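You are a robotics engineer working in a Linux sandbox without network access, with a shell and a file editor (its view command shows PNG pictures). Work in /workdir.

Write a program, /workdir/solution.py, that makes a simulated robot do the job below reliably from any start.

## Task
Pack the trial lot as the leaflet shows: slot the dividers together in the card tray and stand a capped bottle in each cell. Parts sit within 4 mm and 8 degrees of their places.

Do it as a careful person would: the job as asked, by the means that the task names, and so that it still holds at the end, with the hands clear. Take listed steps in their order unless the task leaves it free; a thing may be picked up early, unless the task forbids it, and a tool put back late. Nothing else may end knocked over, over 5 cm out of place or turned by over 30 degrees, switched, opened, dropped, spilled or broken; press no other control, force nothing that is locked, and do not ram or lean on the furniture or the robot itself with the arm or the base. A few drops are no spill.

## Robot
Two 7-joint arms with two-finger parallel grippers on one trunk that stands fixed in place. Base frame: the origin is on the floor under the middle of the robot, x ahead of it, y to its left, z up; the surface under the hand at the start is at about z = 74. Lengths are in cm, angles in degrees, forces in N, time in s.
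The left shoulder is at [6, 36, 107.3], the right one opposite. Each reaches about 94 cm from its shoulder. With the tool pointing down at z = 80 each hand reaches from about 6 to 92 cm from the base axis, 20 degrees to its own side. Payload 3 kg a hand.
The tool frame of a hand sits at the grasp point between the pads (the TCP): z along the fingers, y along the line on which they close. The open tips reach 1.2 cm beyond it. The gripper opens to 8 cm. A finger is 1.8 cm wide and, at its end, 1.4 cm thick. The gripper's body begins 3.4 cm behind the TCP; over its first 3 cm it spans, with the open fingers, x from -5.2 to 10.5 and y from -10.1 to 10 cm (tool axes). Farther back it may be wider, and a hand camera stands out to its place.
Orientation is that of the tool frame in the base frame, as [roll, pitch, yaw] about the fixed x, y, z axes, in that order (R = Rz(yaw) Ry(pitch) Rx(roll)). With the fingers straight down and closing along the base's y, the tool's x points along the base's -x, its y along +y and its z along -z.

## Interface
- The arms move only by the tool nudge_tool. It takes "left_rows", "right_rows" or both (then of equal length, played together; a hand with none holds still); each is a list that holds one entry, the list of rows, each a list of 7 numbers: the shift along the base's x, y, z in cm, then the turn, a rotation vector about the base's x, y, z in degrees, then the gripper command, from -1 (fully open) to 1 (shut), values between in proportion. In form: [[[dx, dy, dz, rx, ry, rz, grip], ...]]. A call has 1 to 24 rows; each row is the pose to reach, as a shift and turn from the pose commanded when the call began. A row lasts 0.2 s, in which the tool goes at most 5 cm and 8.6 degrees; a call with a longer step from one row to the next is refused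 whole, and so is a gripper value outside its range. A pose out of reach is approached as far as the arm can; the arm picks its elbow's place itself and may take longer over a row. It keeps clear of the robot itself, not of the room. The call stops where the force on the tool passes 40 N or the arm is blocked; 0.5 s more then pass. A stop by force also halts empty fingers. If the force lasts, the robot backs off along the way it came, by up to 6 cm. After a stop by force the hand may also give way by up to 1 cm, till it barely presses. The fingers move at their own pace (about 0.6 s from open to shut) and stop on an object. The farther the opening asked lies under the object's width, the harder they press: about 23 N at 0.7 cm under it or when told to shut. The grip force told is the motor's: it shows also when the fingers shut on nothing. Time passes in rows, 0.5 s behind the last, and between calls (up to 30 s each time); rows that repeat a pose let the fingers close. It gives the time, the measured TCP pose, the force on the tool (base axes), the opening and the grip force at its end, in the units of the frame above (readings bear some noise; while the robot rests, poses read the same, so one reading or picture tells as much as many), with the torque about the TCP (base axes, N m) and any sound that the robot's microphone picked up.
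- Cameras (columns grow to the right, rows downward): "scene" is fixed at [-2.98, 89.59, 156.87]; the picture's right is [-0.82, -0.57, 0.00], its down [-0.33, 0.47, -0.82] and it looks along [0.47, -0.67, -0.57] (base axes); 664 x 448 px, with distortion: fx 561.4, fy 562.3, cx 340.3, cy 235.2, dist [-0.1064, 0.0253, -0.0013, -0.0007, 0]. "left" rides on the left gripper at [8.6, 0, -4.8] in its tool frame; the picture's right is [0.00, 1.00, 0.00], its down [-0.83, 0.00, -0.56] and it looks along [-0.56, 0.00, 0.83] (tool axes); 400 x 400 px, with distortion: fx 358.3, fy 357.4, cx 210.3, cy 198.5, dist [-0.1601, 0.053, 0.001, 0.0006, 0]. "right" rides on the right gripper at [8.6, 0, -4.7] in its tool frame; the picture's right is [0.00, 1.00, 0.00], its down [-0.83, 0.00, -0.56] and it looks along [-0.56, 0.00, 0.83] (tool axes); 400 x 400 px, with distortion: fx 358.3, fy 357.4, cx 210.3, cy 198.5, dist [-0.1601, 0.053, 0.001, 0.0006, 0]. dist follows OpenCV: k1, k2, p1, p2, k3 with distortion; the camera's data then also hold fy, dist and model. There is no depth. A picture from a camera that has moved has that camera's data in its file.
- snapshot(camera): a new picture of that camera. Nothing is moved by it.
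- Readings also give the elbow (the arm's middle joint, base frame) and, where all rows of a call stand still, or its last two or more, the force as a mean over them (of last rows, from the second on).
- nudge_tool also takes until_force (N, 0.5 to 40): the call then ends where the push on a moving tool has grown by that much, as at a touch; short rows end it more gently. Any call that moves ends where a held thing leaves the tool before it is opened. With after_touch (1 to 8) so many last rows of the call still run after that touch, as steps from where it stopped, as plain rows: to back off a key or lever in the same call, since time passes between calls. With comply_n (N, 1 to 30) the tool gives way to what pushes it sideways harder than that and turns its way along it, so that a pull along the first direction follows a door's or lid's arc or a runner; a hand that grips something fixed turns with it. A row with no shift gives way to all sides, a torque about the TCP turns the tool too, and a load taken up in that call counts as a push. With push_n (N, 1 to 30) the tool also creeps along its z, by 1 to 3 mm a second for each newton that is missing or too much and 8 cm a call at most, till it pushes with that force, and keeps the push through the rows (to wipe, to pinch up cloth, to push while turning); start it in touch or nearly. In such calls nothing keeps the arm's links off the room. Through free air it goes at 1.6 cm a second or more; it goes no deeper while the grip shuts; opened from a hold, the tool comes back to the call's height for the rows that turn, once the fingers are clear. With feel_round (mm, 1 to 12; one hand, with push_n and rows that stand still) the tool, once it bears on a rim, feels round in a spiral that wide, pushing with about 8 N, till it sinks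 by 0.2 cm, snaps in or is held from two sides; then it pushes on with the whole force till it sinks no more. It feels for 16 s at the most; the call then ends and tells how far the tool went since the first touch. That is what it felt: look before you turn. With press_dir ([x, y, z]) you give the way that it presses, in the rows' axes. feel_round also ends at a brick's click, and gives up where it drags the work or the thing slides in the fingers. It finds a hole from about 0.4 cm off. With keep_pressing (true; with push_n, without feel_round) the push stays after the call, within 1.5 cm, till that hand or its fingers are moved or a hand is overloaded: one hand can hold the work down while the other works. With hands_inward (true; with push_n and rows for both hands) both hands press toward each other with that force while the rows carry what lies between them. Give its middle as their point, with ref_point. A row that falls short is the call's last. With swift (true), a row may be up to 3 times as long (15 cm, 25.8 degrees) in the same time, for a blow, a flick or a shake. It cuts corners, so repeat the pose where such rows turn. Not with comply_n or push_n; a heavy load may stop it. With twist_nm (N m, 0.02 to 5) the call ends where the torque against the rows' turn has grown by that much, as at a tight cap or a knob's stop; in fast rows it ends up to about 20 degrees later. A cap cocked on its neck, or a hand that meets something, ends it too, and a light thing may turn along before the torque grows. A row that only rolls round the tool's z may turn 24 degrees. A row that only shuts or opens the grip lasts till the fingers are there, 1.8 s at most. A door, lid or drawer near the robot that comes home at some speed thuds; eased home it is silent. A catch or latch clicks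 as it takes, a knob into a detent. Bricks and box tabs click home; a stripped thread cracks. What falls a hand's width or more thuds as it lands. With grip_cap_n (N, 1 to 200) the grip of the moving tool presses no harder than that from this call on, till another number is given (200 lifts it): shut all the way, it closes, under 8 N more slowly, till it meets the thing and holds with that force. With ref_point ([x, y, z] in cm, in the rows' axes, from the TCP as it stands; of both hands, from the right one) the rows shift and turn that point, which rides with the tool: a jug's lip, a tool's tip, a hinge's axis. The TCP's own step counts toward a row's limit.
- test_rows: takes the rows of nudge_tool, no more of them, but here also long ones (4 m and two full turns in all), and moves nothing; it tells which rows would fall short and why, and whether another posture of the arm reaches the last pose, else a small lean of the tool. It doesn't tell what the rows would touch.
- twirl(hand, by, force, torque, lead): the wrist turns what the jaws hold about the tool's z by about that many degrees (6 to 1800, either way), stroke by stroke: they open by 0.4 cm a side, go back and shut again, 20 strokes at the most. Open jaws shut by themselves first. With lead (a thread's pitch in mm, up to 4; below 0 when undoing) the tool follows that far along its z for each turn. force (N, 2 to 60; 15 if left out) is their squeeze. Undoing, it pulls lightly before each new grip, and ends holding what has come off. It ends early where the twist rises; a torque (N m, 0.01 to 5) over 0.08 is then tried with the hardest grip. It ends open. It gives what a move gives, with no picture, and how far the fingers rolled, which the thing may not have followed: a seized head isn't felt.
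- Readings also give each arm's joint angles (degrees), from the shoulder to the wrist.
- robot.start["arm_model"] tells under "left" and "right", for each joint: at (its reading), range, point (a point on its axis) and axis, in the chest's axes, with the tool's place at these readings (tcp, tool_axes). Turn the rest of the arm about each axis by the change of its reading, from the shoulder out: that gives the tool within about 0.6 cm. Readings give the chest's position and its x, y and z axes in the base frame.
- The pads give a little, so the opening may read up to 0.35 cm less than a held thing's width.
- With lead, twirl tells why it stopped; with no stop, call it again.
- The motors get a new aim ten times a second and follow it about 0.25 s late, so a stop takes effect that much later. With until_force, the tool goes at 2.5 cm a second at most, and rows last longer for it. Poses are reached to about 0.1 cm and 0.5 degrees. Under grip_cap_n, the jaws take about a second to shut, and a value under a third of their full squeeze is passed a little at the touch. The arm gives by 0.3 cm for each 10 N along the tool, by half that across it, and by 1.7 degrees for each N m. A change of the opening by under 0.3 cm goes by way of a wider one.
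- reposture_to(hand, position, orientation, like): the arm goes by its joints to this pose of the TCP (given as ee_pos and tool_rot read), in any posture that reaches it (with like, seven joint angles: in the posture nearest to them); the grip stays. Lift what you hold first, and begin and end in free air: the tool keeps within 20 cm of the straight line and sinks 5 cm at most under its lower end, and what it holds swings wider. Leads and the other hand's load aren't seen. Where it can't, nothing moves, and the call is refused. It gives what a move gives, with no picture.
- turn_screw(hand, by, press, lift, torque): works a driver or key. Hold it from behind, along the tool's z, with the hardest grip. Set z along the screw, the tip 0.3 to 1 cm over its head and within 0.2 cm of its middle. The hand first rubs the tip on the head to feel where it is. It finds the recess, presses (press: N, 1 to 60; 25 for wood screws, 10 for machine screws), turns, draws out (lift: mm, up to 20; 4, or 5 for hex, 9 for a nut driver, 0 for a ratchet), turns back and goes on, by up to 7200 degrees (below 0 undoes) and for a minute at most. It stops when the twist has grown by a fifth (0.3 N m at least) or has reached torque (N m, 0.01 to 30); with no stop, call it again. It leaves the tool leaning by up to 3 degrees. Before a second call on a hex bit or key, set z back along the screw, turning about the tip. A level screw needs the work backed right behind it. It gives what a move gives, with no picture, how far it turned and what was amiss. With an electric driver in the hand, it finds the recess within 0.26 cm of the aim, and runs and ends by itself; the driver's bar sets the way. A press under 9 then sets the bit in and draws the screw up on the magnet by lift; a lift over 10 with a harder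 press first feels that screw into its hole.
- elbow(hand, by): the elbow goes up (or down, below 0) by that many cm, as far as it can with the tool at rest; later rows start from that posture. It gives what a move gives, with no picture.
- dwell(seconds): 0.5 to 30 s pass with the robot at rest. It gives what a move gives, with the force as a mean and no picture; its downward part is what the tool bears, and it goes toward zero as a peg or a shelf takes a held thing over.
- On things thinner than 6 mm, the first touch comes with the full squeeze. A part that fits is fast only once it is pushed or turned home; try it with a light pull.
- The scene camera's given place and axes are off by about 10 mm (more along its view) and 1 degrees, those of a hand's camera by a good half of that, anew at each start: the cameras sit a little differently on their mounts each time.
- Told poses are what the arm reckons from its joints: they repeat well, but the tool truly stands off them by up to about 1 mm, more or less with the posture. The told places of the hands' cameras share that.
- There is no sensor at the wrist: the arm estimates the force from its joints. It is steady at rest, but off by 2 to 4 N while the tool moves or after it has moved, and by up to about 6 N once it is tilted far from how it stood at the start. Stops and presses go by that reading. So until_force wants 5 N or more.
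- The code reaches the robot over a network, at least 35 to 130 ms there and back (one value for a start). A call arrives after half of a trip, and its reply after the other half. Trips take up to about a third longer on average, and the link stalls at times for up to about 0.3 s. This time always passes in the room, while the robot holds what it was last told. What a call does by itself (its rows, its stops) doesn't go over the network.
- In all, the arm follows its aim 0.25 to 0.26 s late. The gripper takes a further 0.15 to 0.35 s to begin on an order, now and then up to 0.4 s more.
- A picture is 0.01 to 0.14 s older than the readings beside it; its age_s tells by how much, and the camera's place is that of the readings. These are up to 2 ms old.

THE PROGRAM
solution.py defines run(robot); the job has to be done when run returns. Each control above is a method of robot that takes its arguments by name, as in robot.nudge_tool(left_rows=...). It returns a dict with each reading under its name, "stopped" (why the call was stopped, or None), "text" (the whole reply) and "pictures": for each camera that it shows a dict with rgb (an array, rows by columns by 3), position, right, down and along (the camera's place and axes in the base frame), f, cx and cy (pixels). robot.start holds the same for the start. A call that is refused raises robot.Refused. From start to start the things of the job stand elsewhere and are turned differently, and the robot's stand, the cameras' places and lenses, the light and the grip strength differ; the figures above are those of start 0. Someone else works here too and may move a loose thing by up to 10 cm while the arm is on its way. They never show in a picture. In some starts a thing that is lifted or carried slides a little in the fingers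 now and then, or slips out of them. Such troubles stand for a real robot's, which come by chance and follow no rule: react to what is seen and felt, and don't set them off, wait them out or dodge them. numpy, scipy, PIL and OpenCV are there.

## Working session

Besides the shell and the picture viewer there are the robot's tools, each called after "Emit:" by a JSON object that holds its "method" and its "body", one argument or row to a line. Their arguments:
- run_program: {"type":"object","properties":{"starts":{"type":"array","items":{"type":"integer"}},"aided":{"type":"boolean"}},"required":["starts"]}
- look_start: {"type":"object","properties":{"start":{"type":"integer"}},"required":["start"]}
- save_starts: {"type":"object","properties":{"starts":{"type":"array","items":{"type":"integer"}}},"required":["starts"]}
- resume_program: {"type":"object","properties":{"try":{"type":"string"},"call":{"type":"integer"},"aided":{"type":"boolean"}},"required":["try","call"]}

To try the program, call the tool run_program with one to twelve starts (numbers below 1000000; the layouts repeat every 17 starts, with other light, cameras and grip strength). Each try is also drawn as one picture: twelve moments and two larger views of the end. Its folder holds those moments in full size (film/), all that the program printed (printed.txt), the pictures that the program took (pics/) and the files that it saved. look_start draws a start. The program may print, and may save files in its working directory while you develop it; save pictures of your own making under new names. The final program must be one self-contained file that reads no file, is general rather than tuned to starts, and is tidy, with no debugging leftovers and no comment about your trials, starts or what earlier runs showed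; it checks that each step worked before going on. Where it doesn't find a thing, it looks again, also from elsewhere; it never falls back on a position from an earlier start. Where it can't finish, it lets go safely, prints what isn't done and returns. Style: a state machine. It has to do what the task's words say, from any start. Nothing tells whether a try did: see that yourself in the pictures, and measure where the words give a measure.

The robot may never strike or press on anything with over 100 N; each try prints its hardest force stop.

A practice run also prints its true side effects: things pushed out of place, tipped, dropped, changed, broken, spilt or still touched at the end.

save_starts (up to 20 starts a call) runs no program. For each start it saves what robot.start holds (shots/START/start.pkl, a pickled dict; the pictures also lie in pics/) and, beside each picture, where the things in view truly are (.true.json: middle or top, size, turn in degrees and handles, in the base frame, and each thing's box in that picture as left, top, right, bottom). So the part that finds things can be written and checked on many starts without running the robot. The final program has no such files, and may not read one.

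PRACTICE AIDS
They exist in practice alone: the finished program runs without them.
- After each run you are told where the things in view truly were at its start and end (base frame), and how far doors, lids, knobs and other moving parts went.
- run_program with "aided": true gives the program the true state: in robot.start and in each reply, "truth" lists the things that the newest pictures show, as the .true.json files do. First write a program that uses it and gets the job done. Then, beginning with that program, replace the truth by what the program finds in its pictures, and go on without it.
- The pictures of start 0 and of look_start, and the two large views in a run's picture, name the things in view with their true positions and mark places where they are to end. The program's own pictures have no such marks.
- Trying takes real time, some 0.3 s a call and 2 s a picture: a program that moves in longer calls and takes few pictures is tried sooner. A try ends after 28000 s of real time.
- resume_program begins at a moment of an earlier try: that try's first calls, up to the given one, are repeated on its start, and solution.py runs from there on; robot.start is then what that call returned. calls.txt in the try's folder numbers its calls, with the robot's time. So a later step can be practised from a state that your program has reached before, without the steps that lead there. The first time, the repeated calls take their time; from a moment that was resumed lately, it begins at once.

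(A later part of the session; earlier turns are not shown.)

```bash
cd /workdir && cat vis.py
```

```text
"""Packs the trial lot: two long and three short dividers go into the card tray, then a capped bottle into each cell.

Things are found with the hand cameras by fitting their known shapes to edges in the pictures. Lengths are in cm and
angles in degrees. An aim of a hand is (x, y, z, yaw, tilt, roll), where roll is the slope of the line on which the
fingers close and tilt is the turn about that line away from pointing down.
"""
import contextlib
import functools
import itertools
import math

import cv2
import numpy as np
from scipy.optimize import linear_sum_assignment
from scipy.spatial import ConvexHull, KDTree
from scipy.spatial.transform import Rotation

TABLE = 74.0            # height of the table top
RIM = 80.55             # height of the tray's rim, and of the dividers in their stand
CARRY = 93.5            # height of the TCP at which a held thing clears the tray and the bottles
ALOFT = 104.0           # height of the TCP at which the hand clears the leaflet too
CARD, BLUE = 0, 1       # the two channels in which edges are sought
UP = np.array([0.0, 0.0, 1.0])


# ---------------------------------------------------------------- geometry

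class Pose:
    """Place and axes of a rigid thing. Calling it takes points from its own frame to the outer one."""

    def __init__(self, place, axes=np.eye(3)):
        self.place, self.axes = np.array(place, float), axes

    def __call__(self, points):
        return np.asarray(points, float) @ self.axes.T + self.place

    def __mul__(self, other):
        return Pose(self(other.place), self.axes @ other.axes)

    def inverse(self):
        return Pose(-self.place @ self.axes, self.axes.T)

    def moved(self, twist):
        return self * Pose(twist[:3], cv2.Rodrigues(twist[3:])[0])

    @property
    def yaw(self):
        return bearing(self.axes[:, 1]) - 90

    @property
    def lean(self):
        return math.degrees(math.acos(np.clip(self.axes[2, 2], -1, 1)))


def posed(place=(0, 0, 0), yaw=0.0, lean=0.0, roll=0.0):
    """The pose whose z axis leans by so much towards the direction yaw, and is then rolled about that direction."""
    c, s, cl, sl, cr, sr = (f(math.radians(angle)) for angle in (yaw, lean, roll) for f in (math.cos, math.sin))
    return Pose(place, np.dot([[c, -s * cr, s * sr], [s, c * cr, -c * sr], [0, sr, cr]],
                              [[cl, 0, sl], [0, 1, 0], [-sl, 0, cl]]))


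def tool_pose(aim):
    return posed(aim[:3], aim[3], aim[4] + 180, aim[5])


def heading(yaw):
    return np.array([math.cos(math.radians(yaw)), math.sin(math.radians(yaw)), 0.0])


def bearing(vector):
    return math.degrees(math.atan2(vector[1], vector[0]))


def wrapped(angle):
    return (angle + 180) % 360 - 180


def apart(a, b):
    """Distance as seen from above."""
    return math.hypot(a[0] - b[0], a[1] - b[1])


def box(low, high):
    return np.array(list(itertools.product(*zip(low, high))), float)


def lathe(profile):
    """Rings of points round the z axis, one for each (radius, height)."""
    return np.array([radius * heading(angle) + height * UP for radius, height in profile for angle in range(0, 360, 10)])


def strip(start, end, width=0.3, ends=True):
    """Edge samples (point, direction, outward normal) round a level strip: the upper face of a card on edge."""
    start, end = np.array([*start, 0.0]), np.array([*end, 0.0])
    length = np.linalg.norm(end - start)
    along = (end - start) / length
    side = np.cross(UP, along)
    line = np.linspace(start + 0.3 * along, end - 0.3 * along, round(length / 0.4))
    samples = [[point + s * side * width / 2, along, s * side] for s in (1, -1) for point in line]
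    if ends:
        samples += [[point + s * side, side, k * along] for point, k in ((start, -1), (end, 1)) for s in (-0.03, 0, 0.03)]
    return np.array(samples)


def placed(samples, pose):
    return np.concatenate([pose(samples[:, :1]), samples[:, 1:] @ pose.axes.T], axis=1)


# ---------------------------------------------------------------- the shapes of the parts
# The tray and the dividers have their origin in the middle of their top, with x along their length;
# a bottle has it in its middle, with z towards the cap.

TRAY_EDGES = np.vstack([strip((-10.8, s * 7.9), (10.8, s * 7.9), 0.3, False) for s in (1, -1)]
                       + [strip((s * 10.7, a), (s * 10.7, b), 0.7, False) for s in (1, -1)
                          for a, b in ((-7.7, -3.1), (-2.1, 2.1), (3.1, 7.7))])
TRAY_SOLID = box((-11.1, -8.1, -6.4), (11.1, 8.1, 0))
DIVIDER_EDGES = {"long": np.vstack([strip((a, 0), (b, 0)) for a, b in ((-10.7, -5.75), (-4.75, -0.5), (0.5, 4.75), (5.75, 10.7))]),
                 "short": strip((-7.65, 0), (7.65, 0))}
STAND = [(kind, Pose((0, 3.6 * k, 0))) for k, kind in enumerate(["short"] * 3 + ["long"] * 2, -2)]
STAND_SOLID = box((-6.5, -9.5, -6.6), (6.5, 9.5, -3.8))
BODY = lathe([(1.92, -4.4), (2.31, -3.9), (2.31, 1.43), (1.53, 2.5)])
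CAP = lathe([(2.05, 3.13), (2.05, 4.4)])
TOP = lathe([(2.2, 1.55), (2.05, 4.4)])
CAP_EDGES = np.array([[2.05 * out, np.cross(UP, out), out] for out in lathe([(1.0, 0.0)])])
BODY_CORE = lathe([(1.6, height) for height in (-3.6, -2.0, -0.4, 1.0)])[::4]
CAP_CORE = lathe([(1.3, 3.6), (0.6, 4.2)])[::4]
PAD_EDGES = np.array([(0.9, s * 1.08, z) for s in (1, -1) for z in np.arange(0.2, 0.95, 0.1)])     # in the tool frame
LEAFLET_WIDTH, LEAFLET_HEIGHT, LEAFLET_SLOPE = 42.0, 26.5, 0.577


# ---------------------------------------------------------------- pictures

class Camera:
    """What is learnt about a hand camera: the error of its mount and the colour in which it sees the table."""

    def __init__(self):
        self.mount = np.zeros(6)
        self.white = np.full(3, 145.0)

    def balance(self, views):
        grid = level_grid((62, 0), 45, 1.5, TABLE)[15:-15]
        colours = np.vstack([sample(view.rgb, view.project(grid))[view.shows(grid)] for view in views])
        self.white = np.median(colours[colours[:, 2] >= np.percentile(colours[:, 2], 45)], axis=0)


class View:
    """One picture of a hand camera."""

    def __init__(self, picture, camera, tool, opening):
        self.rgb, self.camera = np.ascontiguousarray(picture["rgb"], np.uint8), camera
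        axes = np.array([picture["right"], picture["down"], picture["along"]], float).T
        self.told = Pose(picture["position"], Rotation.from_matrix(axes).as_matrix())
        self.focal = np.array([picture["f"], picture.get("fy", picture["f"])], float)
        self.centre = np.array([picture["cx"], picture["cy"]], float)
        self.dist = np.array(picture.get("dist", [0] * 5), float)
        self.fingers = [tool(box((-1.1, s * (opening / 2 - 0.4), -3.0), (1.1, s * (opening / 2 + 2.6), 1.4))) for s in (1, -1)]

    @property
    def eye(self):
        return self.told.moved(self.camera.mount)

    def colours(self):
        """The picture, scaled so that the table top is (1, 1, 1)."""
        return cv2.GaussianBlur(self.rgb.astype(np.float32), (0, 0), 0.7) / self.camera.white.astype(np.float32)

    def channels(self):
        return np.dstack([self.colours[..., 0] - 0.6 * self.colours[..., 2], self.colours[..., 2]])

    def project(self, points):
        local = self.eye.inverse()(points)
        depth = np.maximum(local[..., 2], np.hypot(local[..., 0], local[..., 1]) / 4 + 1e-6)
        x, y = local[..., 0] / depth, local[..., 1] / depth
        k1, k2, p1, p2, k3 = self.dist
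        r = np.minimum(x * x + y * y, 1.2)
        scale = 1 + r * (k1 + r * (k2 + r * k3))
        bent = [x * scale + 2 * p1 * x * y + p2 * (r + 2 * x * x), y * scale + p1 * (r + 2 * y * y) + 2 * p2 * x * y]
        return np.stack(bent, axis=-1) * self.focal + self.centre

    def rays(self, pixels):
        flat = ((np.asarray(pixels, float) - self.centre) / self.focal).reshape(-1, 1, 2)
        rays = np.insert(cv2.undistortPoints(flat, np.eye(3), self.dist)[:, 0], 2, 1.0, axis=1) @ self.eye.axes.T
        return rays / np.linalg.norm(rays, axis=1, keepdims=True)

    def at_height(self, pixels, height):
        """Where the rays of these pixels pass that height, 80 cm away at the most."""
        rays, eye = self.rays(pixels), self.eye.place
        return eye + rays * np.minimum((height - eye[2]) / np.minimum(rays[:, 2:], -0.01), 80)

    def free(self, solids=()):
        """Mask of the pixels that neither the fingers nor the given convex solids cover."""
        mask = np.zeros(self.rgb.shape[:2], np.uint8)
        mask[3:-3, 3:-3] = 1
        for solid in [*self.fingers, *solids]:
            cv2.fillConvexPoly(mask, cv2.convexHull(self.project(solid).round().astype(np.int32)), 0)
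        return mask

    def shows(self, points, solids=()):
        return sample(self.free(solids), self.project(points)) > 0


def sample(image, pixels):
    """The image's values at an array of pixel positions; zero outside it."""
    flat = pixels.reshape(-1, 2).astype(np.float32)
    padded = np.pad(flat, ((0, 64 - len(flat) % 64), (0, 0))).reshape(-1, 64, 2)
    values = cv2.remap(image, padded, None, cv2.INTER_LINEAR).reshape(-1, *image.shape[2:])
    return values[:len(flat)].reshape(*pixels.shape[:-1], *image.shape[2:])


def level_grid(centre, span, step, height):
    ticks = np.arange(-round(span / step), round(span / step) + 1) * step
    x, y = np.meshgrid(centre[0] + ticks, centre[1] + ticks, indexing="ij")
    return np.dstack([x, y, np.full_like(x, height)])


def peaks(score, distance, count):
    """Indices of the highest values of a map that lie at least so many cells apart."""
    score, found = score.astype(np.float32), []
    for _ in range(count):
        i, j = np.unravel_index(np.argmax(score), score.shape)
        found.append((i, j))
        cv2.circle(score, (int(j), int(i)), round(distance), -1.0, -1)
    return found


# ---------------------------------------------------------------- fitting shapes to edges

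def card_outline(samples, solids=()):
    """Outline of a thing made of cards on edge, whose upper faces are brighter and browner than what is round them."""
    def outline(view, pose):
        points = pose(samples[:, 0])
        pixels = view.project(points)
        along, outward = (view.project(points + 0.05 * samples[:, k] @ pose.axes.T) - pixels for k in (1, 2))
        normals = along[:, ::-1] * (1, -1) / np.maximum(np.linalg.norm(along, axis=1, keepdims=True), 1e-9)
        normals *= np.sign(np.sum(normals * outward, axis=1, keepdims=True))
        seen = view.shows(points, solids)
        return points[seen], normals[seen], CARD
    return outline


def silhouette(view, solid):
    """Evenly spaced points round a convex solid's outline, and the outward normals in the picture."""
    pixels = view.project(solid)
    loop = cv2.convexHull(pixels.astype(np.float32), returnPoints=False)[:, 0]
    loop = np.r_[loop, loop[0]]
    sides = np.diff(pixels[loop], axis=0)
    marks = np.r_[0, np.cumsum(np.linalg.norm(sides, axis=1))]
    at = np.linspace(0, marks[-1], 60, endpoint=False)
    side = sides[np.minimum(np.searchsorted(marks, at, side="right"), len(sides)) - 1]
    points = np.stack([np.interp(at, marks, solid[loop, k]) for k in range(3)], axis=1)
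    return points, side[:, ::-1] * (1, -1) / np.maximum(np.linalg.norm(side, axis=1, keepdims=True), 1e-9)


def bottle_outline(solids=(), with_body=True):
    """Outline of a bottle: its white cap is bluer than what is round it, and its amber body is less blue."""
    def outline(view, pose):
        body, cap = pose(BODY), pose(CAP)
        cap_in_front = pose.inverse()(view.eye.place)[2] > 2.0
        parts = [(cap, 1, [] if cap_in_front else [body]), (body, -1, [cap] if cap_in_front else [])]
        points, normals = [], []
        for solid, sign, cover in parts[:1 + with_body]:
            rim, outward = silhouette(view, solid)
            seen = view.shows(rim, [*solids, *cover])
            points.append(rim[seen])
            normals.append(sign * outward[seen])
        return np.vstack(points), np.vstack(normals), BLUE
    return outline


def pad_outline(view, tool):
    """Outline of the dark pads, shut on a divider, against the lighter fingers."""
    return tool(PAD_EDGES), np.sign(PAD_EDGES[:, 1:2]) * (-1, 0), BLUE


def match_edges(view, points, normals, channel, reach):
    """Seeks the strongest near step from bright to dark along each normal.

    Gives its distance in pixels, a weight for it, and how fast the outline shifts there as the point moves."""
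    offsets = np.arange(-reach - 1.5, reach + 1.6, 0.5)
    pixels = view.project(points)
    across = pixels[:, None] + offsets[:, None] * normals[:, None]
    tangents = (normals[:, ::-1] * (1, -1))[:, None]
    values = np.mean([sample(view.channels, across + k * tangents)[..., channel] for k in (-1.5, 0, 1.5)], axis=0)
    step, offsets = values[:, :-4] - values[:, 4:], offsets[3:-3]
    middle, rows = step[:, 1:-1], np.arange(len(points))
    tops = (middle >= step[:, :-2]) & (middle > step[:, 2:]) & (middle > 0)
    best = np.argmax(tops * np.minimum(middle, 0.15) * np.exp(-(offsets / reach) ** 2), axis=1)
    before, top, after = (step[rows, best + k] for k in range(3))
    shift = offsets[best] + 0.25 * np.clip((before - after) / np.minimum(before - 2 * top + after, -1e-6), -1, 1)
    weight = tops[rows, best] * np.clip((top - 0.015) / 0.07, 0, 1)
    slope = [np.sum((view.project(points + 0.01 * axis) - pixels) * normals, axis=1) / 0.01 for axis in np.eye(3)]
    return shift, weight, np.stack(slope, axis=1)


def twist_rows(pose, points, slope):
    return np.c_[slope @ pose.axes, np.cross(points - pose.place, slope) @ pose.axes]


class Fit:
    """A fitted pose, with the share and the number of its edge samples that the pictures bear out."""

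    def __init__(self, pose, share=0.0, count=0.0):
        self.pose, self.share, self.count = pose, share, count

    def good(self, share, count):
        return self.share >= share and self.count >= count


def fit(views, outline, pose, sigma, reaches=(6, 4, 3, 2, 2), camera=None):
    """Shifts and turns a shape, by about sigma along and about its own axes, till its edges lie on those in the views.

    Given a camera, it fits the error of that camera's mount as well."""
    sigma = np.r_[sigma, [0.5 if camera else 0.0] * 6] * np.tile(np.repeat([1, math.pi / 180], 3), 2)
    total = np.r_[np.zeros(6), camera.mount if camera else np.zeros(6)] / np.maximum(sigma, 1e-9)
    result = Fit(pose)
    for reach in reaches:
        matches = []
        for view in views:
            points, normals, channel = outline(view, pose)
            if len(points):
                shift, weight, slope = match_edges(view, points, normals, channel, reach)
                rows = np.c_[twist_rows(pose, points, slope), -twist_rows(view.eye, points, slope)] * sigma
                matches.append((rows, shift, weight))
        if not matches:
            return Fit(pose)
        rows, shifts, weights = map(np.concatenate, zip(*matches))
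        change = np.zeros(12)
        for scale in np.geomspace(reach, max(0.7, reach / 4), 5):
            trust = weights / (1 + ((shifts - rows @ change) / scale) ** 2) ** 2
            change = np.linalg.solve(rows.T @ (rows * trust[:, None]) + np.eye(12), rows.T @ (trust * shifts) - total)
        total += change
        pose = pose.moved((change * sigma)[:6])
        if camera:
            camera.mount = (total * sigma)[6:]
        agreed = weights * (np.abs(shifts - rows @ change) < 1.4)
        result = Fit(pose, agreed.mean(), agreed.sum())
    return result


def search(view, samples, channel, centre, radius, height, yaws=(0,), count=1, step=0.15):
    """Tries a level outline at every place round a centre and at every yaw; gives the best (score, pose) pairs."""
    margin = round(np.linalg.norm(samples[:, 0], axis=1).max() / step) + 1
    grid = level_grid(centre, radius + margin * step, step, height)
    gx, gy = np.gradient(cv2.GaussianBlur(sample(view.channels, view.project(grid))[..., channel], (0, 0), 0.6))
    size, near = np.hypot(gx, gy) + 1e-6, np.ones((3, 3))
    strength = cv2.erode(np.uint8(view.shows(grid)), near) * np.clip(size / 0.04, 0, 1)
    facing = [cv2.dilate(strength * np.clip(-(gx * math.cos(a) + gy * math.sin(a)) / size, 0, 1) ** 6, near)
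              for a in np.radians(np.arange(0, 360, 10))]
    width = len(grid) - 2 * margin
    scores = np.zeros((len(yaws), width, width), np.float32)
    for score, yaw in zip(scores, yaws):
        for point, _, outward in placed(samples, posed(yaw=yaw)):
            i, j = round(point[0] / step) + margin, round(point[1] / step) + margin
            score += facing[round(bearing(outward) / 10) % 36][i:i + width, j:j + width]
    best = scores.max(axis=0) / len(samples)
    return [(best[i, j], posed(grid[i + margin, j + margin], yaws[np.argmax(scores[:, i, j])]))
            for i, j in peaks(best, 3.0 / step, count)]


# ---------------------------------------------------------------- finding things

def card_heaps(views, count):
    """The places on the table that the views agree are most covered with card."""
    grid = level_grid((60, 0), 70, 1.0, TABLE + 3.5)
    hits, looks = np.zeros(grid.shape[:2]), np.zeros(grid.shape[:2])
    for view in views:
        red, green, blue = np.moveaxis(sample(view.colours, view.project(grid)), -1, 0)
        seen = view.shows(grid)
        hits += seen & (red > 1.3 * blue) & (red < 1.5 * green) & (red > 0.2)
        looks += seen
    cover = cv2.GaussianBlur((hits / (looks + 0.3)) ** 2, (0, 0), 5)
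    return [grid[i, j] for i, j in peaks(cover, 17, count)]


def slid_divider(views, name, pose):
    """The pose of a divider in its stand: the one given, unless its ends show that it has slid along its slot."""
    outline, sigma = card_outline(DIVIDER_EDGES[name]), (0.3, 0.1, 0, 0, 0, 0.3)
    fits = [fit(views, outline, pose * Pose((slide, 0, 0)), sigma, (5, 3, 2, 2)) for slide in np.arange(-2.4, 2.5, 0.6)]
    best = max(fits, key=lambda result: result.share).pose
    note('  slid', name, (pose.inverse() * best).place.round(2), [round(float(f.share), 2) for f in fits], true_error(name, best))  #DEV
    return best if apart(best.place, pose.place) > 0.2 else pose


def textured_points(views):
    """Points in space, triangulated from the features that two views share."""
    sift, features, points = cv2.SIFT_create(contrastThreshold=0.02), [], []
    for view in views:
        keys, codes = sift.detectAndCompute(cv2.cvtColor(view.rgb, cv2.COLOR_RGB2GRAY), view.free())
        if len(keys) > 5:
            features.append((view.eye.place, view.rays([key.pt for key in keys]), codes))
    for (a, rays_a, codes_a), (b, rays_b, codes_b) in itertools.combinations(features, 2):
        if 8 < np.linalg.norm(a - b) < 45:
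            for best, second in cv2.BFMatcher().knnMatch(codes_a, codes_b, k=2):
                if best.distance < 0.8 * second.distance:
                    ray_a, ray_b = rays_a[best.queryIdx], rays_b[best.trainIdx]
                    s, t = np.linalg.lstsq(np.c_[ray_a, -ray_b], b - a, rcond=None)[0]
                    if min(s, t) > 10 and np.linalg.norm(a + s * ray_a - b - t * ray_b) < 1.5:
                        points.append((a + s * ray_a + b + t * ray_b) / 2)
    return np.reshape(points, (-1, 3))


def leaflet_plane(views):
    """The rough pose of the middle of the leaflet's foot, from the printed features on its leaning board; or None."""
    points = textured_points(views) - TABLE * UP
    points = points[(points[:, 2] > 2) & (points[:, 2] < LEAFLET_HEIGHT)]
    best, pose = 12, None
    for yaw in range(-40, 41):
        depth = points @ (heading(yaw) - LEAFLET_SLOPE * UP)
        counts, edges = np.histogram(depth, np.arange(40, 130, 0.2), weights=0.2 + (points[:, 2] > 10))
        votes = np.convolve(counts, np.ones(7), "same")
        if votes.max() > best:
            best, foot = votes.max(), edges[np.argmax(votes)] + 0.1
            middle = np.median(points[np.abs(depth - foot) < 0.7] @ heading(yaw + 90))
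            pose = posed(TABLE * UP, yaw) * Pose((foot, middle, 0))
    return pose


def find_leaflet(views, margin):
    """Points that cover the leaflet's board and its sides, a margin outside them; none if it isn't seen."""
    pose = leaflet_plane(views)
    if pose is None:
        return np.zeros((0, 3))
    half, sides = LEAFLET_WIDTH / 2, np.arange(-36, 36.1, 0.4)
    board = np.array([[(LEAFLET_SLOPE * height, side, height) for side in sides] for height in range(2, 25, 2)])
    masks = [(view, view.free()) for view in views if view.shows(pose(board)).mean() > 0.05]

    def framed(guess):
        """How plainly the views show two bright side edges in that plane, and the pose that lies between them."""
        steps, width = np.zeros(len(sides) - 2), round(LEAFLET_WIDTH / 0.4)
        for view, mask in masks:
            pixels = view.project(guess(board))
            seen, blue = sample(mask, pixels), sample(view.channels, pixels)[..., BLUE]
            steps += np.sum(np.clip(blue[:, 2:] - blue[:, :-2], -0.3, 0.3) * seen[:, 2:] * seen[:, :-2], axis=0)
        scores = steps[:-width] - steps[width:]
        return scores.max(), guess * Pose((0, sides[np.argmax(scores) + 1] + half, 0))

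    for turns, shifts in ((np.arange(-12, 13, 2), np.arange(-3, 3.1)), (np.arange(-2, 2.1, 0.5), np.arange(-1, 1.1, 0.25))):
        guesses = [pose * posed((shift, 0, 0), turn) for turn in turns for shift in shifts]
        pose = max(map(framed, guesses), key=lambda result: result[0])[1]
    heights, half = np.arange(0, LEAFLET_HEIGHT + 1, 1.5), half + margin
    front = [(LEAFLET_SLOPE * z - margin, y, z) for z in heights for y in np.linspace(-half, half, 30)]
    props = [(x, y, z) for z in heights for y in (-half, half) for x in np.arange(LEAFLET_SLOPE * z, 16, 1.5)]
    return pose(front + props)


def amber(colours):
    red, green, blue = np.moveaxis(colours, -1, 0)
    return ((blue < 0.27) & (green < 0.68 * red + 0.025) | (green < 0.17)) & (red > 0.04)


def white(colours):
    red, _, blue = np.moveaxis(colours, -1, 0)
    return (blue > 0.4) & (red > 0.85 * blue) & (red < 1.15 * blue)


def bottle_colours(views, pose, solids=()):
    """The shares of a bottle's cap that look white and of its body that look amber; nan for a part out of sight."""
    cap, body = [], []
    for view in views:
        cap_in_front = pose.inverse()(view.eye.place)[2] > 2.0
        points = pose(CAP_CORE)[view.shows(pose(CAP_CORE), [*solids, *([] if cap_in_front else [pose(BODY)])])]
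        cap += list(white(sample(view.colours, view.project(points))))
        points = pose(BODY_CORE)[view.shows(pose(BODY_CORE), [*solids, pose(CAP * (1.1, 1.1, 1.0))])]
        body += list(amber(sample(view.colours, view.project(points))))
    return [np.mean(part) if len(part) >= 8 else math.nan for part in (cap, body)]


def standing_bottles(views, taken):
    """Poses of the upright bottles on the table that the views show, other than those near the poses taken."""
    found = []
    for view in views:
        corners = view.at_height(box((0, 0), np.subtract(view.rgb.shape[1::-1], (0, 30))), TABLE + 8.8)
        centre, radius = (corners.min(axis=0) + corners.max(axis=0)) / 2, min(40, np.ptp(corners, axis=0).max() / 2)
        for score, top in search(view, CAP_EDGES, BLUE, centre, radius, TABLE + 8.8, count=24, step=0.2):
            pose = Pose(top.place - 4.4 * UP)
            if score < 0.45 or any(apart(pose.place, other.place) < 3.5 for other in [*taken, *found]):
                continue
            showing = [other for other in views if other.shows(pose(CAP_CORE)).mean() > 0.3]
            if bottle_colours(showing, pose)[1] > 0.4:
                result = fit(showing, bottle_outline(), pose, (0.5, 0.5, 0.1, 0.5, 0.5, 0), (9, 6, 4, 3, 2, 2))
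                cap, body = bottle_colours(showing, result.pose)
                if result.good(0.45, 25) and cap > 0.7 and body > 0.55:
                    found.append(result.pose)
    return found


def lying_bottles(views, solids):
    """Poses of the bottles that lie on the table where the given solids leave a patch of amber unexplained."""
    found = []
    for view in views:
        cover = [*solids, *(pose(BODY * 1.15) for pose in found)]
        patches = cv2.morphologyEx(view.free(cover) & amber(view.colours), cv2.MORPH_OPEN, np.ones((7, 7)))
        _, _, stats, middles = cv2.connectedComponentsWithStats(patches)
        for area, place in zip(stats[1:, -1], view.at_height(middles, TABLE + 2.35)[1:]):
            if not 8 < area * (np.linalg.norm(place - view.eye.place) / view.focal[0]) ** 2 < 90:
                continue
            showing = [other for other in views if other.shows(place + box((-3, -3, 0), (3, 3, 0))).all()]
            showing = sorted(showing, key=lambda other: np.linalg.norm(other.eye.place - place))[:3]
            guesses = [posed(place + 1.1 * heading(yaw), yaw, 90) for yaw in range(0, 360, 20)]
            fits = [fit(showing, bottle_outline(solids), guess, (0.1, 1, 1, 8, 1.5, 0), (12, 9, 6, 4, 3, 2, 2))
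                    for guess in guesses if np.prod(bottle_colours(showing, guess, solids)) > 0.3]
            best = max(fits, key=lambda result: result.count, default=Fit(None))
            if best.good(0.6, 35) and np.prod(bottle_colours(showing, best.pose, solids)) > 0.5:
                found += [best.pose] * all(apart(best.pose.place, pose.place) > 4 for pose in found)
    return found
```

```bash
cd /workdir && sed -n 1,560p job.py
```

```text
from vis import *  #DEV


# ---------------------------------------------------------------- the hands

class Lost(Exception):
    """The held thing has left the fingers."""


class Blocked(Exception):
    """A move could not be made, or did not get to its end."""


class Hand:
    def __init__(self, robot, name):
        self.robot, self.name, self.side = robot, name, 1 if name == "left" else -1
        self.shoulder = np.array([6.0, 36.0 * self.side, 107.3])
        self.rest = np.array([34.0, 58.0 * self.side, 106.0, 0.0, 0.0, 0.0])
        self.reading, self.command, self.least_opening = robot.start, -1.0, None
        self.camera = Camera()
        self.eye = self.pose.inverse() * View(robot.start["pictures"][name], self.camera, self.pose, 8.0).told

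    @property
    def pose(self):
        axes = Rotation.from_euler("xyz", self.reading[self.name + "_tool_rot"], degrees=True).as_matrix()
        return Pose(self.reading[self.name + "_ee_pos"], axes)

    @property
    def aim(self):
        return self.aim_for(self.pose)

    @property
    def opening(self):
        return self.reading[self.name + "_opening"]

    @property
    def holding(self):
        return self.least_opening is not None

    def facing(self, place):
        return bearing(np.subtract(place[:3], self.shoulder))

    def aim_for(self, tool):
        """The aim for a pose of the tool, with its yaw counted round the way that the last joint can turn."""
        middle = self.facing(tool.place) - 45 * self.side
        tilt, roll = math.atan2(tool.axes[2, 0], -tool.axes[2, 2]), math.asin(np.clip(tool.axes[2, 1], -1, 1))
        return np.array([*tool.place, middle + wrapped(tool.yaw - middle), math.degrees(tilt), math.degrees(roll)])

    def spare_reach(self, aim):
        """How far the wrist stays inside its workspace at that aim; below zero the arm can't take it."""
        if abs(aim[3] - self.facing(aim) + 45 * self.side) > 152 or abs(aim[4]) > 75 or abs(aim[5]) > 35:
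            return -1.0
        axis = tool_pose(aim).axes[:, 2]
        flange = aim[:3] - 21.0 * axis - self.shoulder
        along = flange @ axis
        wrist = math.hypot(along, np.linalg.norm(flange - along * axis) - 8.8)
        return min(71.0 - wrist, wrist - 23.5)

    def rows(self, aims):
        pose, turn, rows = self.pose, np.zeros(3), []
        for aim in aims:
            short = Rotation.from_matrix(tool_pose(aim).axes @ pose.axes.T).as_rotvec(degrees=True)
            long = short * (1 - 360 / max(np.linalg.norm(short), 1e-6))
            turn = short if np.linalg.norm(short - turn) < np.linalg.norm(long - turn) else long
            rows.append(np.r_[aim[:3] - pose.place, turn, self.command].tolist())
        return {self.name + "_rows": [rows]}

    def can_follow(self, path):
        """Asks the robot whether the arm can pass through these aims."""
        legs = [(a, b) for a, b in zip([self.aim, *path], path) if np.abs(a - b).max() > 0.3]
        aims = [aim for a, b in legs for aim in between(a, b, 99, 70)]
        try:
            return not aims or "every row is in reach" in self.robot.test_rows(**self.rows(aims[:24]))["text"]
        except self.robot.Refused:
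            return False

    def nudge(self, aims, **options):
        self.reading = self.robot.nudge_tool(**self.rows(aims), **options)
        stop = self.reading["stopped"] or ""
        note_reading(self)  #DEV
        if self.holding and ("left the tool" in stop or self.opening < self.least_opening):
            self.least_opening = None
            raise Lost
        if "left the tool" in stop:
            return self.nudge(between(self.aim, aims[-1], 2.0, 7.0)[:24], **options)
        if "out of reach" in self.reading["text"] or stop and "as much as was asked" not in stop:
            raise Blocked
        return bool(stop)

    def move(self, *path, step=4.0, **options):
        """Goes along straight lines through the aims and comes to rest; True if a touch ends it before."""
        aims = [aim for a, b in zip([self.aim, *path], path) for aim in between(a, b, step, 7.0)]
        for k in range(0, len(aims), 22):
            part = aims[k:k + 22]
            if self.nudge(part + part[-1:] * 2, **options):
                return True
        return False

    def feel_to(self, aim, force=7.0, step=0.4):
        """Goes to the aim unless something is in the way, and gives how far short of it the hand stands.

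        The force reading is noisy in motion, so a touch only counts when it comes again at the same place."""
        short = math.inf
        for _ in range(5):
            touched = self.move(aim, step=step, until_force=force)
            before, short = short, np.linalg.norm(self.pose.place - aim[:3])
            if not touched or short < 0.3 or before - short < 0.3:
                break
        return short

    def open(self, opening):
        self.command, self.least_opening = 1 - opening / 4, None
        self.nudge([self.aim] * 2)

    def shut(self, width):
        """Grips a thing of about that width; False if the fingers stop somewhere else."""
        self.command = 1 - max(0.0, width - 1.0) / 4
        self.nudge([self.aim] * 3)
        if max(0.08, width - 0.4) < self.opening < width + 0.3:
            self.least_opening = max(0.06, width - 0.5)
        return self.holding

    def look(self):
        picture = self.robot.snapshot(camera=self.name)["pictures"][self.name]
        note_view()  #DEV
        return View(picture, self.camera, self.pose, self.opening)


def between(start, goal, step, turn):
    """Aims on the line from start to goal, no farther apart than that step and that turn."""
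    count = max(np.linalg.norm(goal[:3] - start[:3]) / step, np.linalg.norm(goal[3:] - start[3:]) / turn, 1)
    return list(np.linspace(start, goal, math.ceil(count) + 1)[1:])


def raised(aim, height):
    return np.r_[aim[:2], max(aim[2], height), aim[3:]]


def shifted(aim, shift):
    return aim + np.r_[shift, 0, 0, 0]


def backed(aim, distance):
    return shifted(aim, -distance * tool_pose(aim).axes[:, 2])


def retreat(aim):
    """The way on which the opened fingers leave a part."""
    return [backed(aim, 4), raised(backed(aim, 4), CARRY)]


def box_distance(points, low, high):
    return np.linalg.norm(np.maximum(np.maximum(low - points, points - high), 0), axis=1).min(initial=99.0)


def clearance(aim, opening, obstacles):
    """The gap that fingertips, fingers and the gripper's body keep from the obstacle points and from the table."""
    tool, gap = tool_pose(aim), opening / 2
    points = tool.inverse()(obstacles)
    points[:, 1] = np.abs(points[:, 1])
    lows = np.array([(-0.9, gap, -1.2), (-1.3, gap, -3.4), (-5.2, 0, -24)])
    highs = np.array([(0.9, gap + 1.4, 1.2), (1.3, gap + 3.0, -1.2), (10.5, 10, -3.4)])
    slopes = np.array([tool.axes[2, 0], -abs(tool.axes[2, 1]), tool.axes[2, 2]])
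    lowest = aim[2] + np.minimum(lows * slopes, highs * slopes).sum(axis=1).min()
    return min(lowest - TABLE, *(box_distance(points, low, high) for low, high in zip(lows, highs)))


# ---------------------------------------------------------------- the parts and their places

class Grip:
    """A way to hold a part: at a height on its axis, with the tool slanted against that axis and a little short of it."""

    def __init__(self, height, slant, width, spread, cost, short=0.0):
        self.tool = posed(height * UP, lean=slant + 180) * Pose(-short * UP)
        self.width, self.opening, self.cost = width, width + spread, cost


class Kind:
    """A kind of part: its extent, points on its surface, and the grips with which it can be put into the tray."""

    def __init__(self, name, low, high, skin, grips):
        self.name, self.low, self.high, self.skin, self.grips = name, np.array(low), np.array(high), skin, grips


def divider_kind(name, half):
    skin = np.array([(x, 0, z) for x in np.linspace(-half, half, 22) for z in (0, -2.9, -5.8)])
    grips = [Grip(height, slant, 0.3, 1.9, cost + 2 * abs(slant))
             for height, cost in ((-0.9, 0), (-0.4, 45)) for slant in (0, 8, -8, 15, -12, 21, 27)]
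    return Kind(name, (-half, -0.15, -5.8), (half, 0.15, 0), skin, grips)


DIVIDERS = {"long": divider_kind("long", 10.7), "short": divider_kind("short", 7.65)}
BOTTLE = Kind("bottle", (-2.3, -2.3, -4.4), (2.3, 2.3, 4.4),
              lathe([(2.3, -4.4), (2.3, -2.5), (2.3, -0.5), (2.3, 1.5), (2.05, 3.1), (2.05, 4.4), (0.8, 4.4)])[::3],
              [Grip(3.7, slant, 4.0, 2.2, 2 * abs(slant)) for slant in (0, 8, -8, 15, -12, 21, -18, 27, -25, -33)])
RIGHTING_GRIPS = [Grip(3.7, slant, 4.0, spread, cost + more, short)          # suit a bottle both lying and standing
                  for slant, cost in ((-45, 0), (-38, 10), (-55, 10), (-65, 30), (65, 30), (72, 40))
                  for spread, short, more in ((2.2, 0.0, 0), (1.1, 0.4, 30))]
LIFTING_GRIPS = [Grip(height, slant, width, 1.2, abs(abs(slant) - 90), 0.6)  # only take a fallen bottle elsewhere
                 for height, width in ((3.7, 4.0), (0.0, 4.55), (-2.8, 4.55))
                 for slant in (-40, -55, -70, -90, -110, 70, 90, 110, 125, 140)]
TRAY_SKIN = np.vstack([TRAY_EDGES[::2, 0] - depth * UP for depth in (0, 1.7, 3.4, 5)])
TRAY_WALLS = [posed((10.7 * k, 0, 0), 90) for k in (1, -1)] + [Pose((x, y, 0)) for x in (2.6, -2.6) for y in (7.9, -7.9)]
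STAND_SKIN = np.array([(x, y, -4.0) for x in np.linspace(-6, 6, 9) for y in np.linspace(-9, 9, 13)])
ENTRY_SHIFTS = ((0, 0), (0, 0), (0, 0.2), (0, -0.2), (0.2, 0), (-0.2, 0))    # by the number of misses so far


class Part:
    """A loose part and where it is."""

    def __init__(self, kind, pose):
        self.kind, self.pose = kind, pose

    @property
    def upright(self):
        return self.pose.lean < 12

    @property
    def skin(self):
        return self.pose(self.kind.skin)

    def frames(self, yaw=0.0):
        """Its pose, spun about its axis in the ways that make no difference to it."""
        if self.kind is not BOTTLE:
            return [self.pose, self.pose * posed(yaw=180)]
        if self.upright:
            return [self.pose * posed(yaw=spin + yaw - self.pose.yaw) for spin in np.arange(0, 360, 22.5)]
        level = posed(self.pose.place, bearing(self.pose.axes[:, 2]), self.pose.lean)
        return [level * posed(yaw=spin) for spin in range(0, 360, 12)]


class Seat:
    """The place of a part in the tray, and the spins about its axis at which the fingers have room there."""

    def __init__(self, kind, pose, spins):
        self.kind, self.pose, self.spins = kind, pose, spins
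        self.filled, self.misses = False, 0


def leaflet_seats(tray):
    """The seats in the leaflet's order: long dividers, short ones, then bottles row by row, each from the far side."""
    far_x, far_y = np.where(tray.place[:2] @ tray.axes[:2, :2] > 0, 1, -1)
    return ([Seat(DIVIDERS["long"], Pose((0, 2.63 * far_y * k, -0.2)), (0, 180)) for k in (1, -1)]
            + [Seat(DIVIDERS["short"], posed((5.25 * far_x * k, 0, -0.2), 90), (0, 180)) for k in (1, 0, -1)]
            + [Seat(BOTTLE, Pose((5.25 * far_x * k, 5.26 * far_y * row, -1.55)), (45, 135, 225, 315))
               for row in (1, 0, -1) for k in (1.5, 0.5, -0.5, -1.5)])


class Transfer:
    """A planned move of one part, from the pose origin to the pose goal, which may be that of a seat."""

    def __init__(self, hand, part, grip, origin, goal, seat):
        self.hand, self.part, self.grip, self.origin, self.goal, self.seat = hand, part, grip, origin, goal, seat
        self.held = grip.tool.inverse()     # the part's pose in the tool frame
        self.misses = 0

    @property
    def pick(self):
        return self.hand.aim_for(self.origin * self.grip.tool)

    @property
    def place(self):
        return self.hand.aim_for(self.goal * self.held.inverse())

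    @property
    def load(self):
        return Part(self.part.kind, self.held)


# ---------------------------------------------------------------- what is known of the table

class Bench:
    def __init__(self, robot):
        self.hands = [Hand(robot, name) for name in ("left", "right")]
        self.leaflet = np.zeros((0, 3))
        self.tray = self.stand = None
        self.seats, self.parts = [], []
        self.footholds = []     # places where something stood, so that there is table between them

    def loose(self, kind):
        return [part for part in self.parts if part.kind is kind]

    def stocked(self):
        """The dividers that are still in their stand."""
        return [part for part in self.parts if part.kind is not BOTTLE and not self.over_tray(part.pose.place)]

    def packed(self):
        return [Part(seat.kind, self.tray * seat.pose) for seat in self.seats if seat.filled]

    def missing(self):
        """How many of the twelve bottles are neither packed nor known on the table."""
        return 12 - sum(part.kind is BOTTLE for part in self.parts + self.packed())

    def over_tray(self, place, margin=0.0):
        return bool(np.all(np.abs(self.tray.inverse()(place)[:2]) < np.array([11.1, 8.1]) + margin))

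    def off_table(self, places):
        """How far the places lie outside the area that is known to be table; below zero inside it."""
        sides = ConvexHull(np.array(self.footholds)[:, :2], qhull_options="QJ").equations
        return (np.asarray(places)[..., :2] @ sides[:, :2].T + sides[:, 2]).max(axis=-1)

    def obstacles(self, but=None):
        fixed = [pose(skin) for pose, skin in ((self.tray, TRAY_SKIN), (self.stand, STAND_SKIN)) if pose]
        return np.vstack([self.leaflet, *fixed, *(part.skin for part in self.parts + self.packed() if part is not but)])

    def nearest_hand(self, place):
        return min(self.hands, key=lambda hand: apart(hand.shoulder, place))

    # ---- getting about

    def route(self, hand, start, goal, opening, load=None):
        """A clear path from one aim to another that goes up, across and down; None if there is none."""
        obstacles = self.obstacles()

        def clear(aim):
            if load:
                points = (tool_pose(aim) * load.pose).inverse()(obstacles)
                if box_distance(points, load.kind.low, load.kind.high) < 0.3:
                    return False
            return hand.spare_reach(aim) > -0.5 and clearance(aim, opening, obstacles) > 0.3

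        for inward, height in ((0, CARRY), (12, CARRY), (0, ALOFT), (12, ALOFT), (24, CARRY)):
            ends = [raised(start, height), raised(goal, height)]
            detour = [shifted(aim, -inward * heading(hand.facing(aim))) for aim in ends if inward]
            path = [ends[0], *detour, ends[1]]
            if all(clear(aim) for a, b in zip(path, path[1:]) for aim in between(a, b, 3, 12)):
                return path + [goal]
        return None

    def travel(self, hand, goal, load=None, step=4.0):
        path = self.route(hand, hand.aim, goal, hand.opening, load)
        if path is None:
            raise Blocked
        hand.move(*path, step=step)

    def park(self, hand):
        if np.linalg.norm(hand.aim[:3] - hand.rest[:3]) > 1:
            hand.move(*self.route(hand, hand.aim, hand.rest, hand.opening) or (raised(hand.aim, ALOFT), hand.rest))

    def make_room_for(self, hand):
        for other in self.hands:
            if other is not hand:
                self.park(other)

    # ---- looking

    def viewpoint(self, hand, target, distance, yaw):
        """An aim at that yaw from which the hand's camera looks at the target; None if there is none."""
        obstacles = self.obstacles()
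        for tilt in (22, 12, 0, -10, -20):
            tool = posed(yaw=yaw, lean=tilt + 180)
            centre = (tool * hand.eye.moved(hand.camera.mount))((0, -0.1 * distance, distance))
            aim = hand.aim_for(Pose(target - centre, tool.axes))
            if aim[2] > CARRY - 2 and hand.spare_reach(aim) > 0.5 and clearance(aim, 8.0, obstacles) > 2:
                return aim
        return None

    def look_from(self, hand, aims):
        """Views from those of the aims that the hand can get to."""
        self.make_room_for(hand)
        for aim in aims:
            path = None if aim is None else self.route(hand, hand.aim, aim, hand.opening)
            if path and hand.can_follow(path):
                hand.move(*path)
                yield hand.look()

    def look_at(self, target, distance, count, hand=None):
        """Up to so many views of a target, from different sides, beginning near the hand's present yaw."""
        hand = hand or self.nearest_hand(target)
        yaw = hand.facing(target) + np.clip(wrapped(hand.aim[3] - hand.facing(target)), -60, 60)
        aims = (self.viewpoint(hand, target + side * heading(yaw + 90), far, yaw + turn)
                for far in (distance, distance + 10) for turn, side in ((0, 0), (-40, -3), (40, 3), (-80, 0), (80, 0)))
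        return list(itertools.islice(self.look_from(hand, aims), count))

    def fit_tray(self, views, load=None):
        """Brings the tray's pose up to date; False if the views don't show it near there."""
        edges = np.vstack([TRAY_EDGES] + [placed(DIVIDER_EDGES[seat.kind.name], seat.pose) for seat in self.seats
                                          if seat.filled and seat.kind is not BOTTLE])
        solids = [part.pose(TOP * (1.1, 1.1, 1.0)) for part in self.parts + self.packed() if part.kind is BOTTLE]
        if load and load.kind is BOTTLE:
            solids.append(load.pose(BODY * 1.05))
        elif load:
            solids.append(load.pose(box(load.kind.low - (0.3, 0.2, 1.5), load.kind.high + 0.2)))
        result = fit(views, card_outline(edges, solids), self.tray, (0.2, 0.2, 0, 0, 0, 0.7), (8, 5, 3, 2, 2))
        note('fit_tray', round(float(result.share), 2), round(result.count), (self.tray.inverse() * result.pose).place[:2].round(2), round((self.tray.inverse() * result.pose).yaw, 2), true_error('tray', result.pose))  #DEV
        if result.good(0.45, 30):
            self.tray = result.pose
        return result.good(0.45, 30)

    def find_tray(self):
        """Finds the tray again after it may have been moved; gives the views that show it."""
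        views, last = self.look_at(self.tray.place, 34, 2), self.tray
        for view in views:
            self.tray = search(view, TRAY_EDGES[::2], CARD, last.place, 13, RIM, last.yaw + np.arange(-44, 45, 2))[0][1]
            if self.fit_tray(views):
                return views
        self.tray = last
        return views if self.fit_tray(views) else []

    def find_dividers(self, place):
        """Looks near a place for the stand, with the dividers that have not yet been taken from it."""
        slots, yaws, stocked = STAND, np.arange(0, 360, 2), self.stocked()
        if self.stand:
            slots = [(part.kind.name, self.stand.inverse() * part.pose) for part in stocked]
            yaws = self.stand.yaw + np.arange(-44, 45, 2)
        edges = np.vstack([placed(DIVIDER_EDGES[name], slot) for name, slot in slots])
        views = self.look_at(np.r_[place[:2], RIM], 29, 2)
        for view in views:
            score, pose = search(view, edges[::3], CARD, place, 11, RIM, yaws)[0]
            result = fit(views, card_outline(edges), pose, (1, 1, 0.05, 0, 0, 2))
            note('stand', round(float(score), 2), round(float(result.share), 2), result.pose.place.round(2), round(result.pose.yaw, 1))  #DEV
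            if score > 0.55 and result.good(0.65, 40 * len(slots)):
                self.stand = result.pose
                self.parts = [part for part in self.parts if part not in stocked]
                self.parts += [Part(DIVIDERS[name], slid_divider(views, name, self.stand * slot)) for name, slot in slots]
                self.footholds.append(self.stand.place)
                return True
        return False

    def covers(self, but=None):
        """Solids that enclose the tray, the stand and the known bottles."""
        solids = [self.tray(TRAY_SOLID * 1.03)] + ([self.stand(STAND_SOLID)] if self.stand else [])
        bottles = [part for part in self.parts + self.packed() if part.kind is BOTTLE and part is not but]
        return solids + [part.pose(solid * 1.15) for part in bottles for solid in (BODY, CAP)]

    def watch_standing(self, views, but=None):
        """Brings the standing bottles up to date with the views, and forgets any bottle that is plainly gone."""
        taken = [part.pose for part in self.packed() + [but] if part and part.kind is BOTTLE]
        fresh = [Part(BOTTLE, pose) for pose in standing_bottles(views, taken) if not self.over_tray(pose.place)]
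        for part in self.loose(BOTTLE):
            replaced = any(apart(part.pose.place, other.pose.place) < 4 for other in fresh)
            if part is not but and (replaced or bottle_colours(views, part.pose, self.covers(but=part))[1] < 0.3):
                self.parts.remove(part)
        self.parts += fresh
        self.footholds += [part.pose.place for part in fresh]

    def watch_bottles(self, views):
        """Brings all the bottles on the table up to date with the views."""
        self.watch_standing(views)
        poses = lying_bottles(views, self.covers())
        self.parts += [Part(BOTTLE, pose) for pose in poses if not self.over_tray(pose.place, 1.5)]
        note('  watch', [(p.pose.place.round(1).tolist(), round(p.pose.lean), round(bearing(p.pose.axes[:, 2])), true_error('bottle', p.pose)) for p in self.loose(BOTTLE) if not p.upright], 'loose', len(self.loose(BOTTLE)), 'packed', sum(p.kind is BOTTLE for p in self.packed()))  #DEV

    def sitting(self, seat, views):
        """The pose of the part that the views show in or just above a seat, or None."""
        if seat.kind is BOTTLE:
            outline, sigma = bottle_outline(with_body=False), (0.2, 0.2, 0.4, 0, 0, 0)
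        else:
            outline, sigma = card_outline(DIVIDER_EDGES[seat.kind.name]), (0.1, 0.2, 0.4, 0, 1, 1)
        fits = [fit(views, outline, self.tray * seat.pose * Pose(rise * UP), sigma) for rise in (0, 0.8, 1.6)]
        best = max(fits, key=lambda result: result.share)
        d = (self.tray * seat.pose).inverse() * best.pose; note('  sitting', [round(float(f.share), 2) for f in fits], round(best.count), d.place.round(2), round(d.lean, 1), round(d.yaw, 1), true_seat(seat))  #DEV
        right_colour = seat.kind is not BOTTLE or bottle_colours(views, best.pose)[0] > 0.7
        return best.pose if best.good(0.5, 20) and right_colour else None

    def well_seated(self, seat, pose):
        if pose is None:
            return False
        error = (self.tray * seat.pose).inverse() * pose
        if seat.kind is BOTTLE:
            return np.hypot(*error.place[:2]) < 0.6 and error.place[2] < 0.8
        return np.hypot(*error.place[:2]) < 0.4 and error.place[2] < 0.3 and error.lean < 2


# ---------------------------------------------------------------- planning

class Planner:
    def __init__(self, bench):
        self.bench = bench
        self.failed = []        # aims at which a grip came to nothing

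    def holds(self, hand, frames, grips, obstacles, spread=None):
        """For each grip that can be taken on a part in one of these frames, a list of (cost, frame, aim)."""
        found = {}
        obstacles = obstacles[np.linalg.norm(obstacles - frames[0].place, axis=1) < 30]
        for frame, grip in itertools.product(frames, grips):
            aim = hand.aim_for(frame * grip.tool)
            spare = hand.spare_reach(aim)
            if spare > 0 and hand.spare_reach(raised(aim, CARRY)) > 0:
                gap = clearance(aim, grip.width + spread if spread else grip.opening, obstacles)
                if gap > 0.15:
                    cost = abs(aim[3] - hand.facing(aim) + 20 * hand.side) / 8 + max(0.0, abs(aim[4]) - 45) + abs(aim[5])
                    cost += 8 * max(0.0, 2 - spare) + 40 * max(0.0, 1 - gap)
                    cost += sum(200 for bad in self.failed if apart(aim, bad) < 2 and np.abs(aim - bad).max() < 12)
                    found.setdefault(grip, []).append((cost, frame, aim))
        return found

    def pick_holds(self, hand, part, grips):
        return self.holds(hand, part.frames(self.bench.tray.yaw), grips, self.bench.obstacles(but=part))

    def seat_holds(self, hand, seat, tray, others=()):
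        """The holds at a seat with the tray at that pose, once all the seats before it are filled."""
        seats = self.bench.seats
        filled = [other for other in seats if other.filled or seats.index(other) < seats.index(seat)]
        skins = [(tray * other.pose)(other.kind.skin) for other in filled] + [part.skin for part in others]
        obstacles = np.vstack([self.bench.leaflet, tray(TRAY_SKIN), *skins])
        return self.holds(hand, [tray * seat.pose * posed(yaw=spin) for spin in seat.spins], seat.kind.grips, obstacles, 1.2)

    @staticmethod
    def pairings(hand, part, picks, places, seat=None):
        """(cost, transfer) for each way of joining a hold on the part to a hold with the same grip at a goal."""
        return [(grip.cost + a + b + apart(hand.shoulder, pick) / 2 + apart(pick, place) / 4 + abs(pick[3] - place[3]) / 12,
                 Transfer(hand, part, grip, origin, goal, seat))
                for grip in places for (a, origin, pick), (b, goal, place) in itertools.product(picks.get(grip, []), places[grip])]

    def ways_to_seat(self, seat):
        """Ways to fill a seat. Cheapest are those that leave a part in reach of each later seat."""
        bench = self.bench
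        parts = [part for part in bench.loose(seat.kind) if part.upright]
        seats = [other for other in bench.seats if other.kind is seat.kind and not other.filled]
        costs, ways = np.full((len(seats), len(parts)), 1000.0), []
        for hand in bench.hands:
            picks = [self.pick_holds(hand, part, seat.kind.grips) for part in parts]
            for i, other in enumerate(seats):
                standing_by = [part for part in bench.loose(BOTTLE) if other is seat and not bench.over_tray(part.pose.place)]
                places = self.seat_holds(hand, other, bench.tray, standing_by)
                for j, part in enumerate(parts):
                    pairs = self.pairings(hand, part, picks[j], places, other)
                    costs[i, j] = min([costs[i, j]] + [cost for cost, _ in pairs])
                    ways += [(j, *pair) for pair in pairs if other is seat]
        later = [np.delete(np.delete(costs, seats.index(seat), 0), j, 1) for j in range(len(parts))]
        later = [rest[linear_sum_assignment(rest)].sum() for rest in later]
        return [(cost + later[j], transfer) for j, cost, transfer in ways]

    def crowds(self, place, seat):
        """Whether a bottle at that place may keep the hand from a divider or from its seat."""
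        dividers = [part.pose for part in self.bench.loose(seat.kind)] + [self.bench.tray * seat.pose]
        return seat.kind is not BOTTLE and any(apart(place, pose.place) < 15 for pose in dividers)

    def free_spots(self, part):
        """Places on the table with room round them, the roomiest near the middle of the robot's reach first."""
        bench = self.bench
        spots = level_grid(bench.tray.place, 60, 5.0, TABLE).reshape(-1, 3)
        spots = spots[bench.off_table(spots) < 0]
        room = KDTree(bench.obstacles(but=part)[:, :2]).query(spots[:, :2])[0]
        merit = np.minimum(room, 14) - np.hypot(spots[:, 0] - 56, spots[:, 1]) / 6 - np.maximum(bench.off_table(spots) + 6, 0)
        return [spots[k] for k in np.argsort(-merit) if room[k] > 5.5 and not bench.over_tray(spots[k])]

    def ways_to_stand(self, part, seat):
        """Ways to stand a bottle on a free spot from which it can be brought to the seat."""
        bench, ways = self.bench, []
        grips = BOTTLE.grips * (part.pose.lean < 60) + RIGHTING_GRIPS * (not part.upright)
        picks = {hand: self.pick_holds(hand, part, grips) for hand in bench.hands}
        served = {hand: list(self.seat_holds(hand, seat, bench.tray)) for hand in bench.hands}
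        obstacles = bench.obstacles(but=part)
        spots = [spot for spot in self.free_spots(part) if not self.crowds(spot, seat)]
        spots = [spot for spot in spots if apart(spot, part.pose.place) > 5 or not part.upright]
        for rank, spot in enumerate(spots[:20] if any(picks.values()) else []):
            frames = Part(BOTTLE, Pose(spot + 4.4 * UP)).frames()
            if seat.kind is not BOTTLE or any(self.holds(hand, frames, served[hand], obstacles) for hand in bench.hands):
                for hand in bench.hands:
                    pairs = self.pairings(hand, part, picks[hand], self.holds(hand, frames, picks[hand], obstacles))
                    ways += [(cost + 3 * rank, transfer) for cost, transfer in pairs]
        return ways

    def ways_to_lay(self, part):
        """Ways to lay a fallen bottle down where, and pointing so that, it can be stood up."""
        bench, ways = self.bench, []
        picks = {hand: self.pick_holds(hand, part, LIFTING_GRIPS) for hand in bench.hands}
        obstacles = bench.obstacles(but=part)
```

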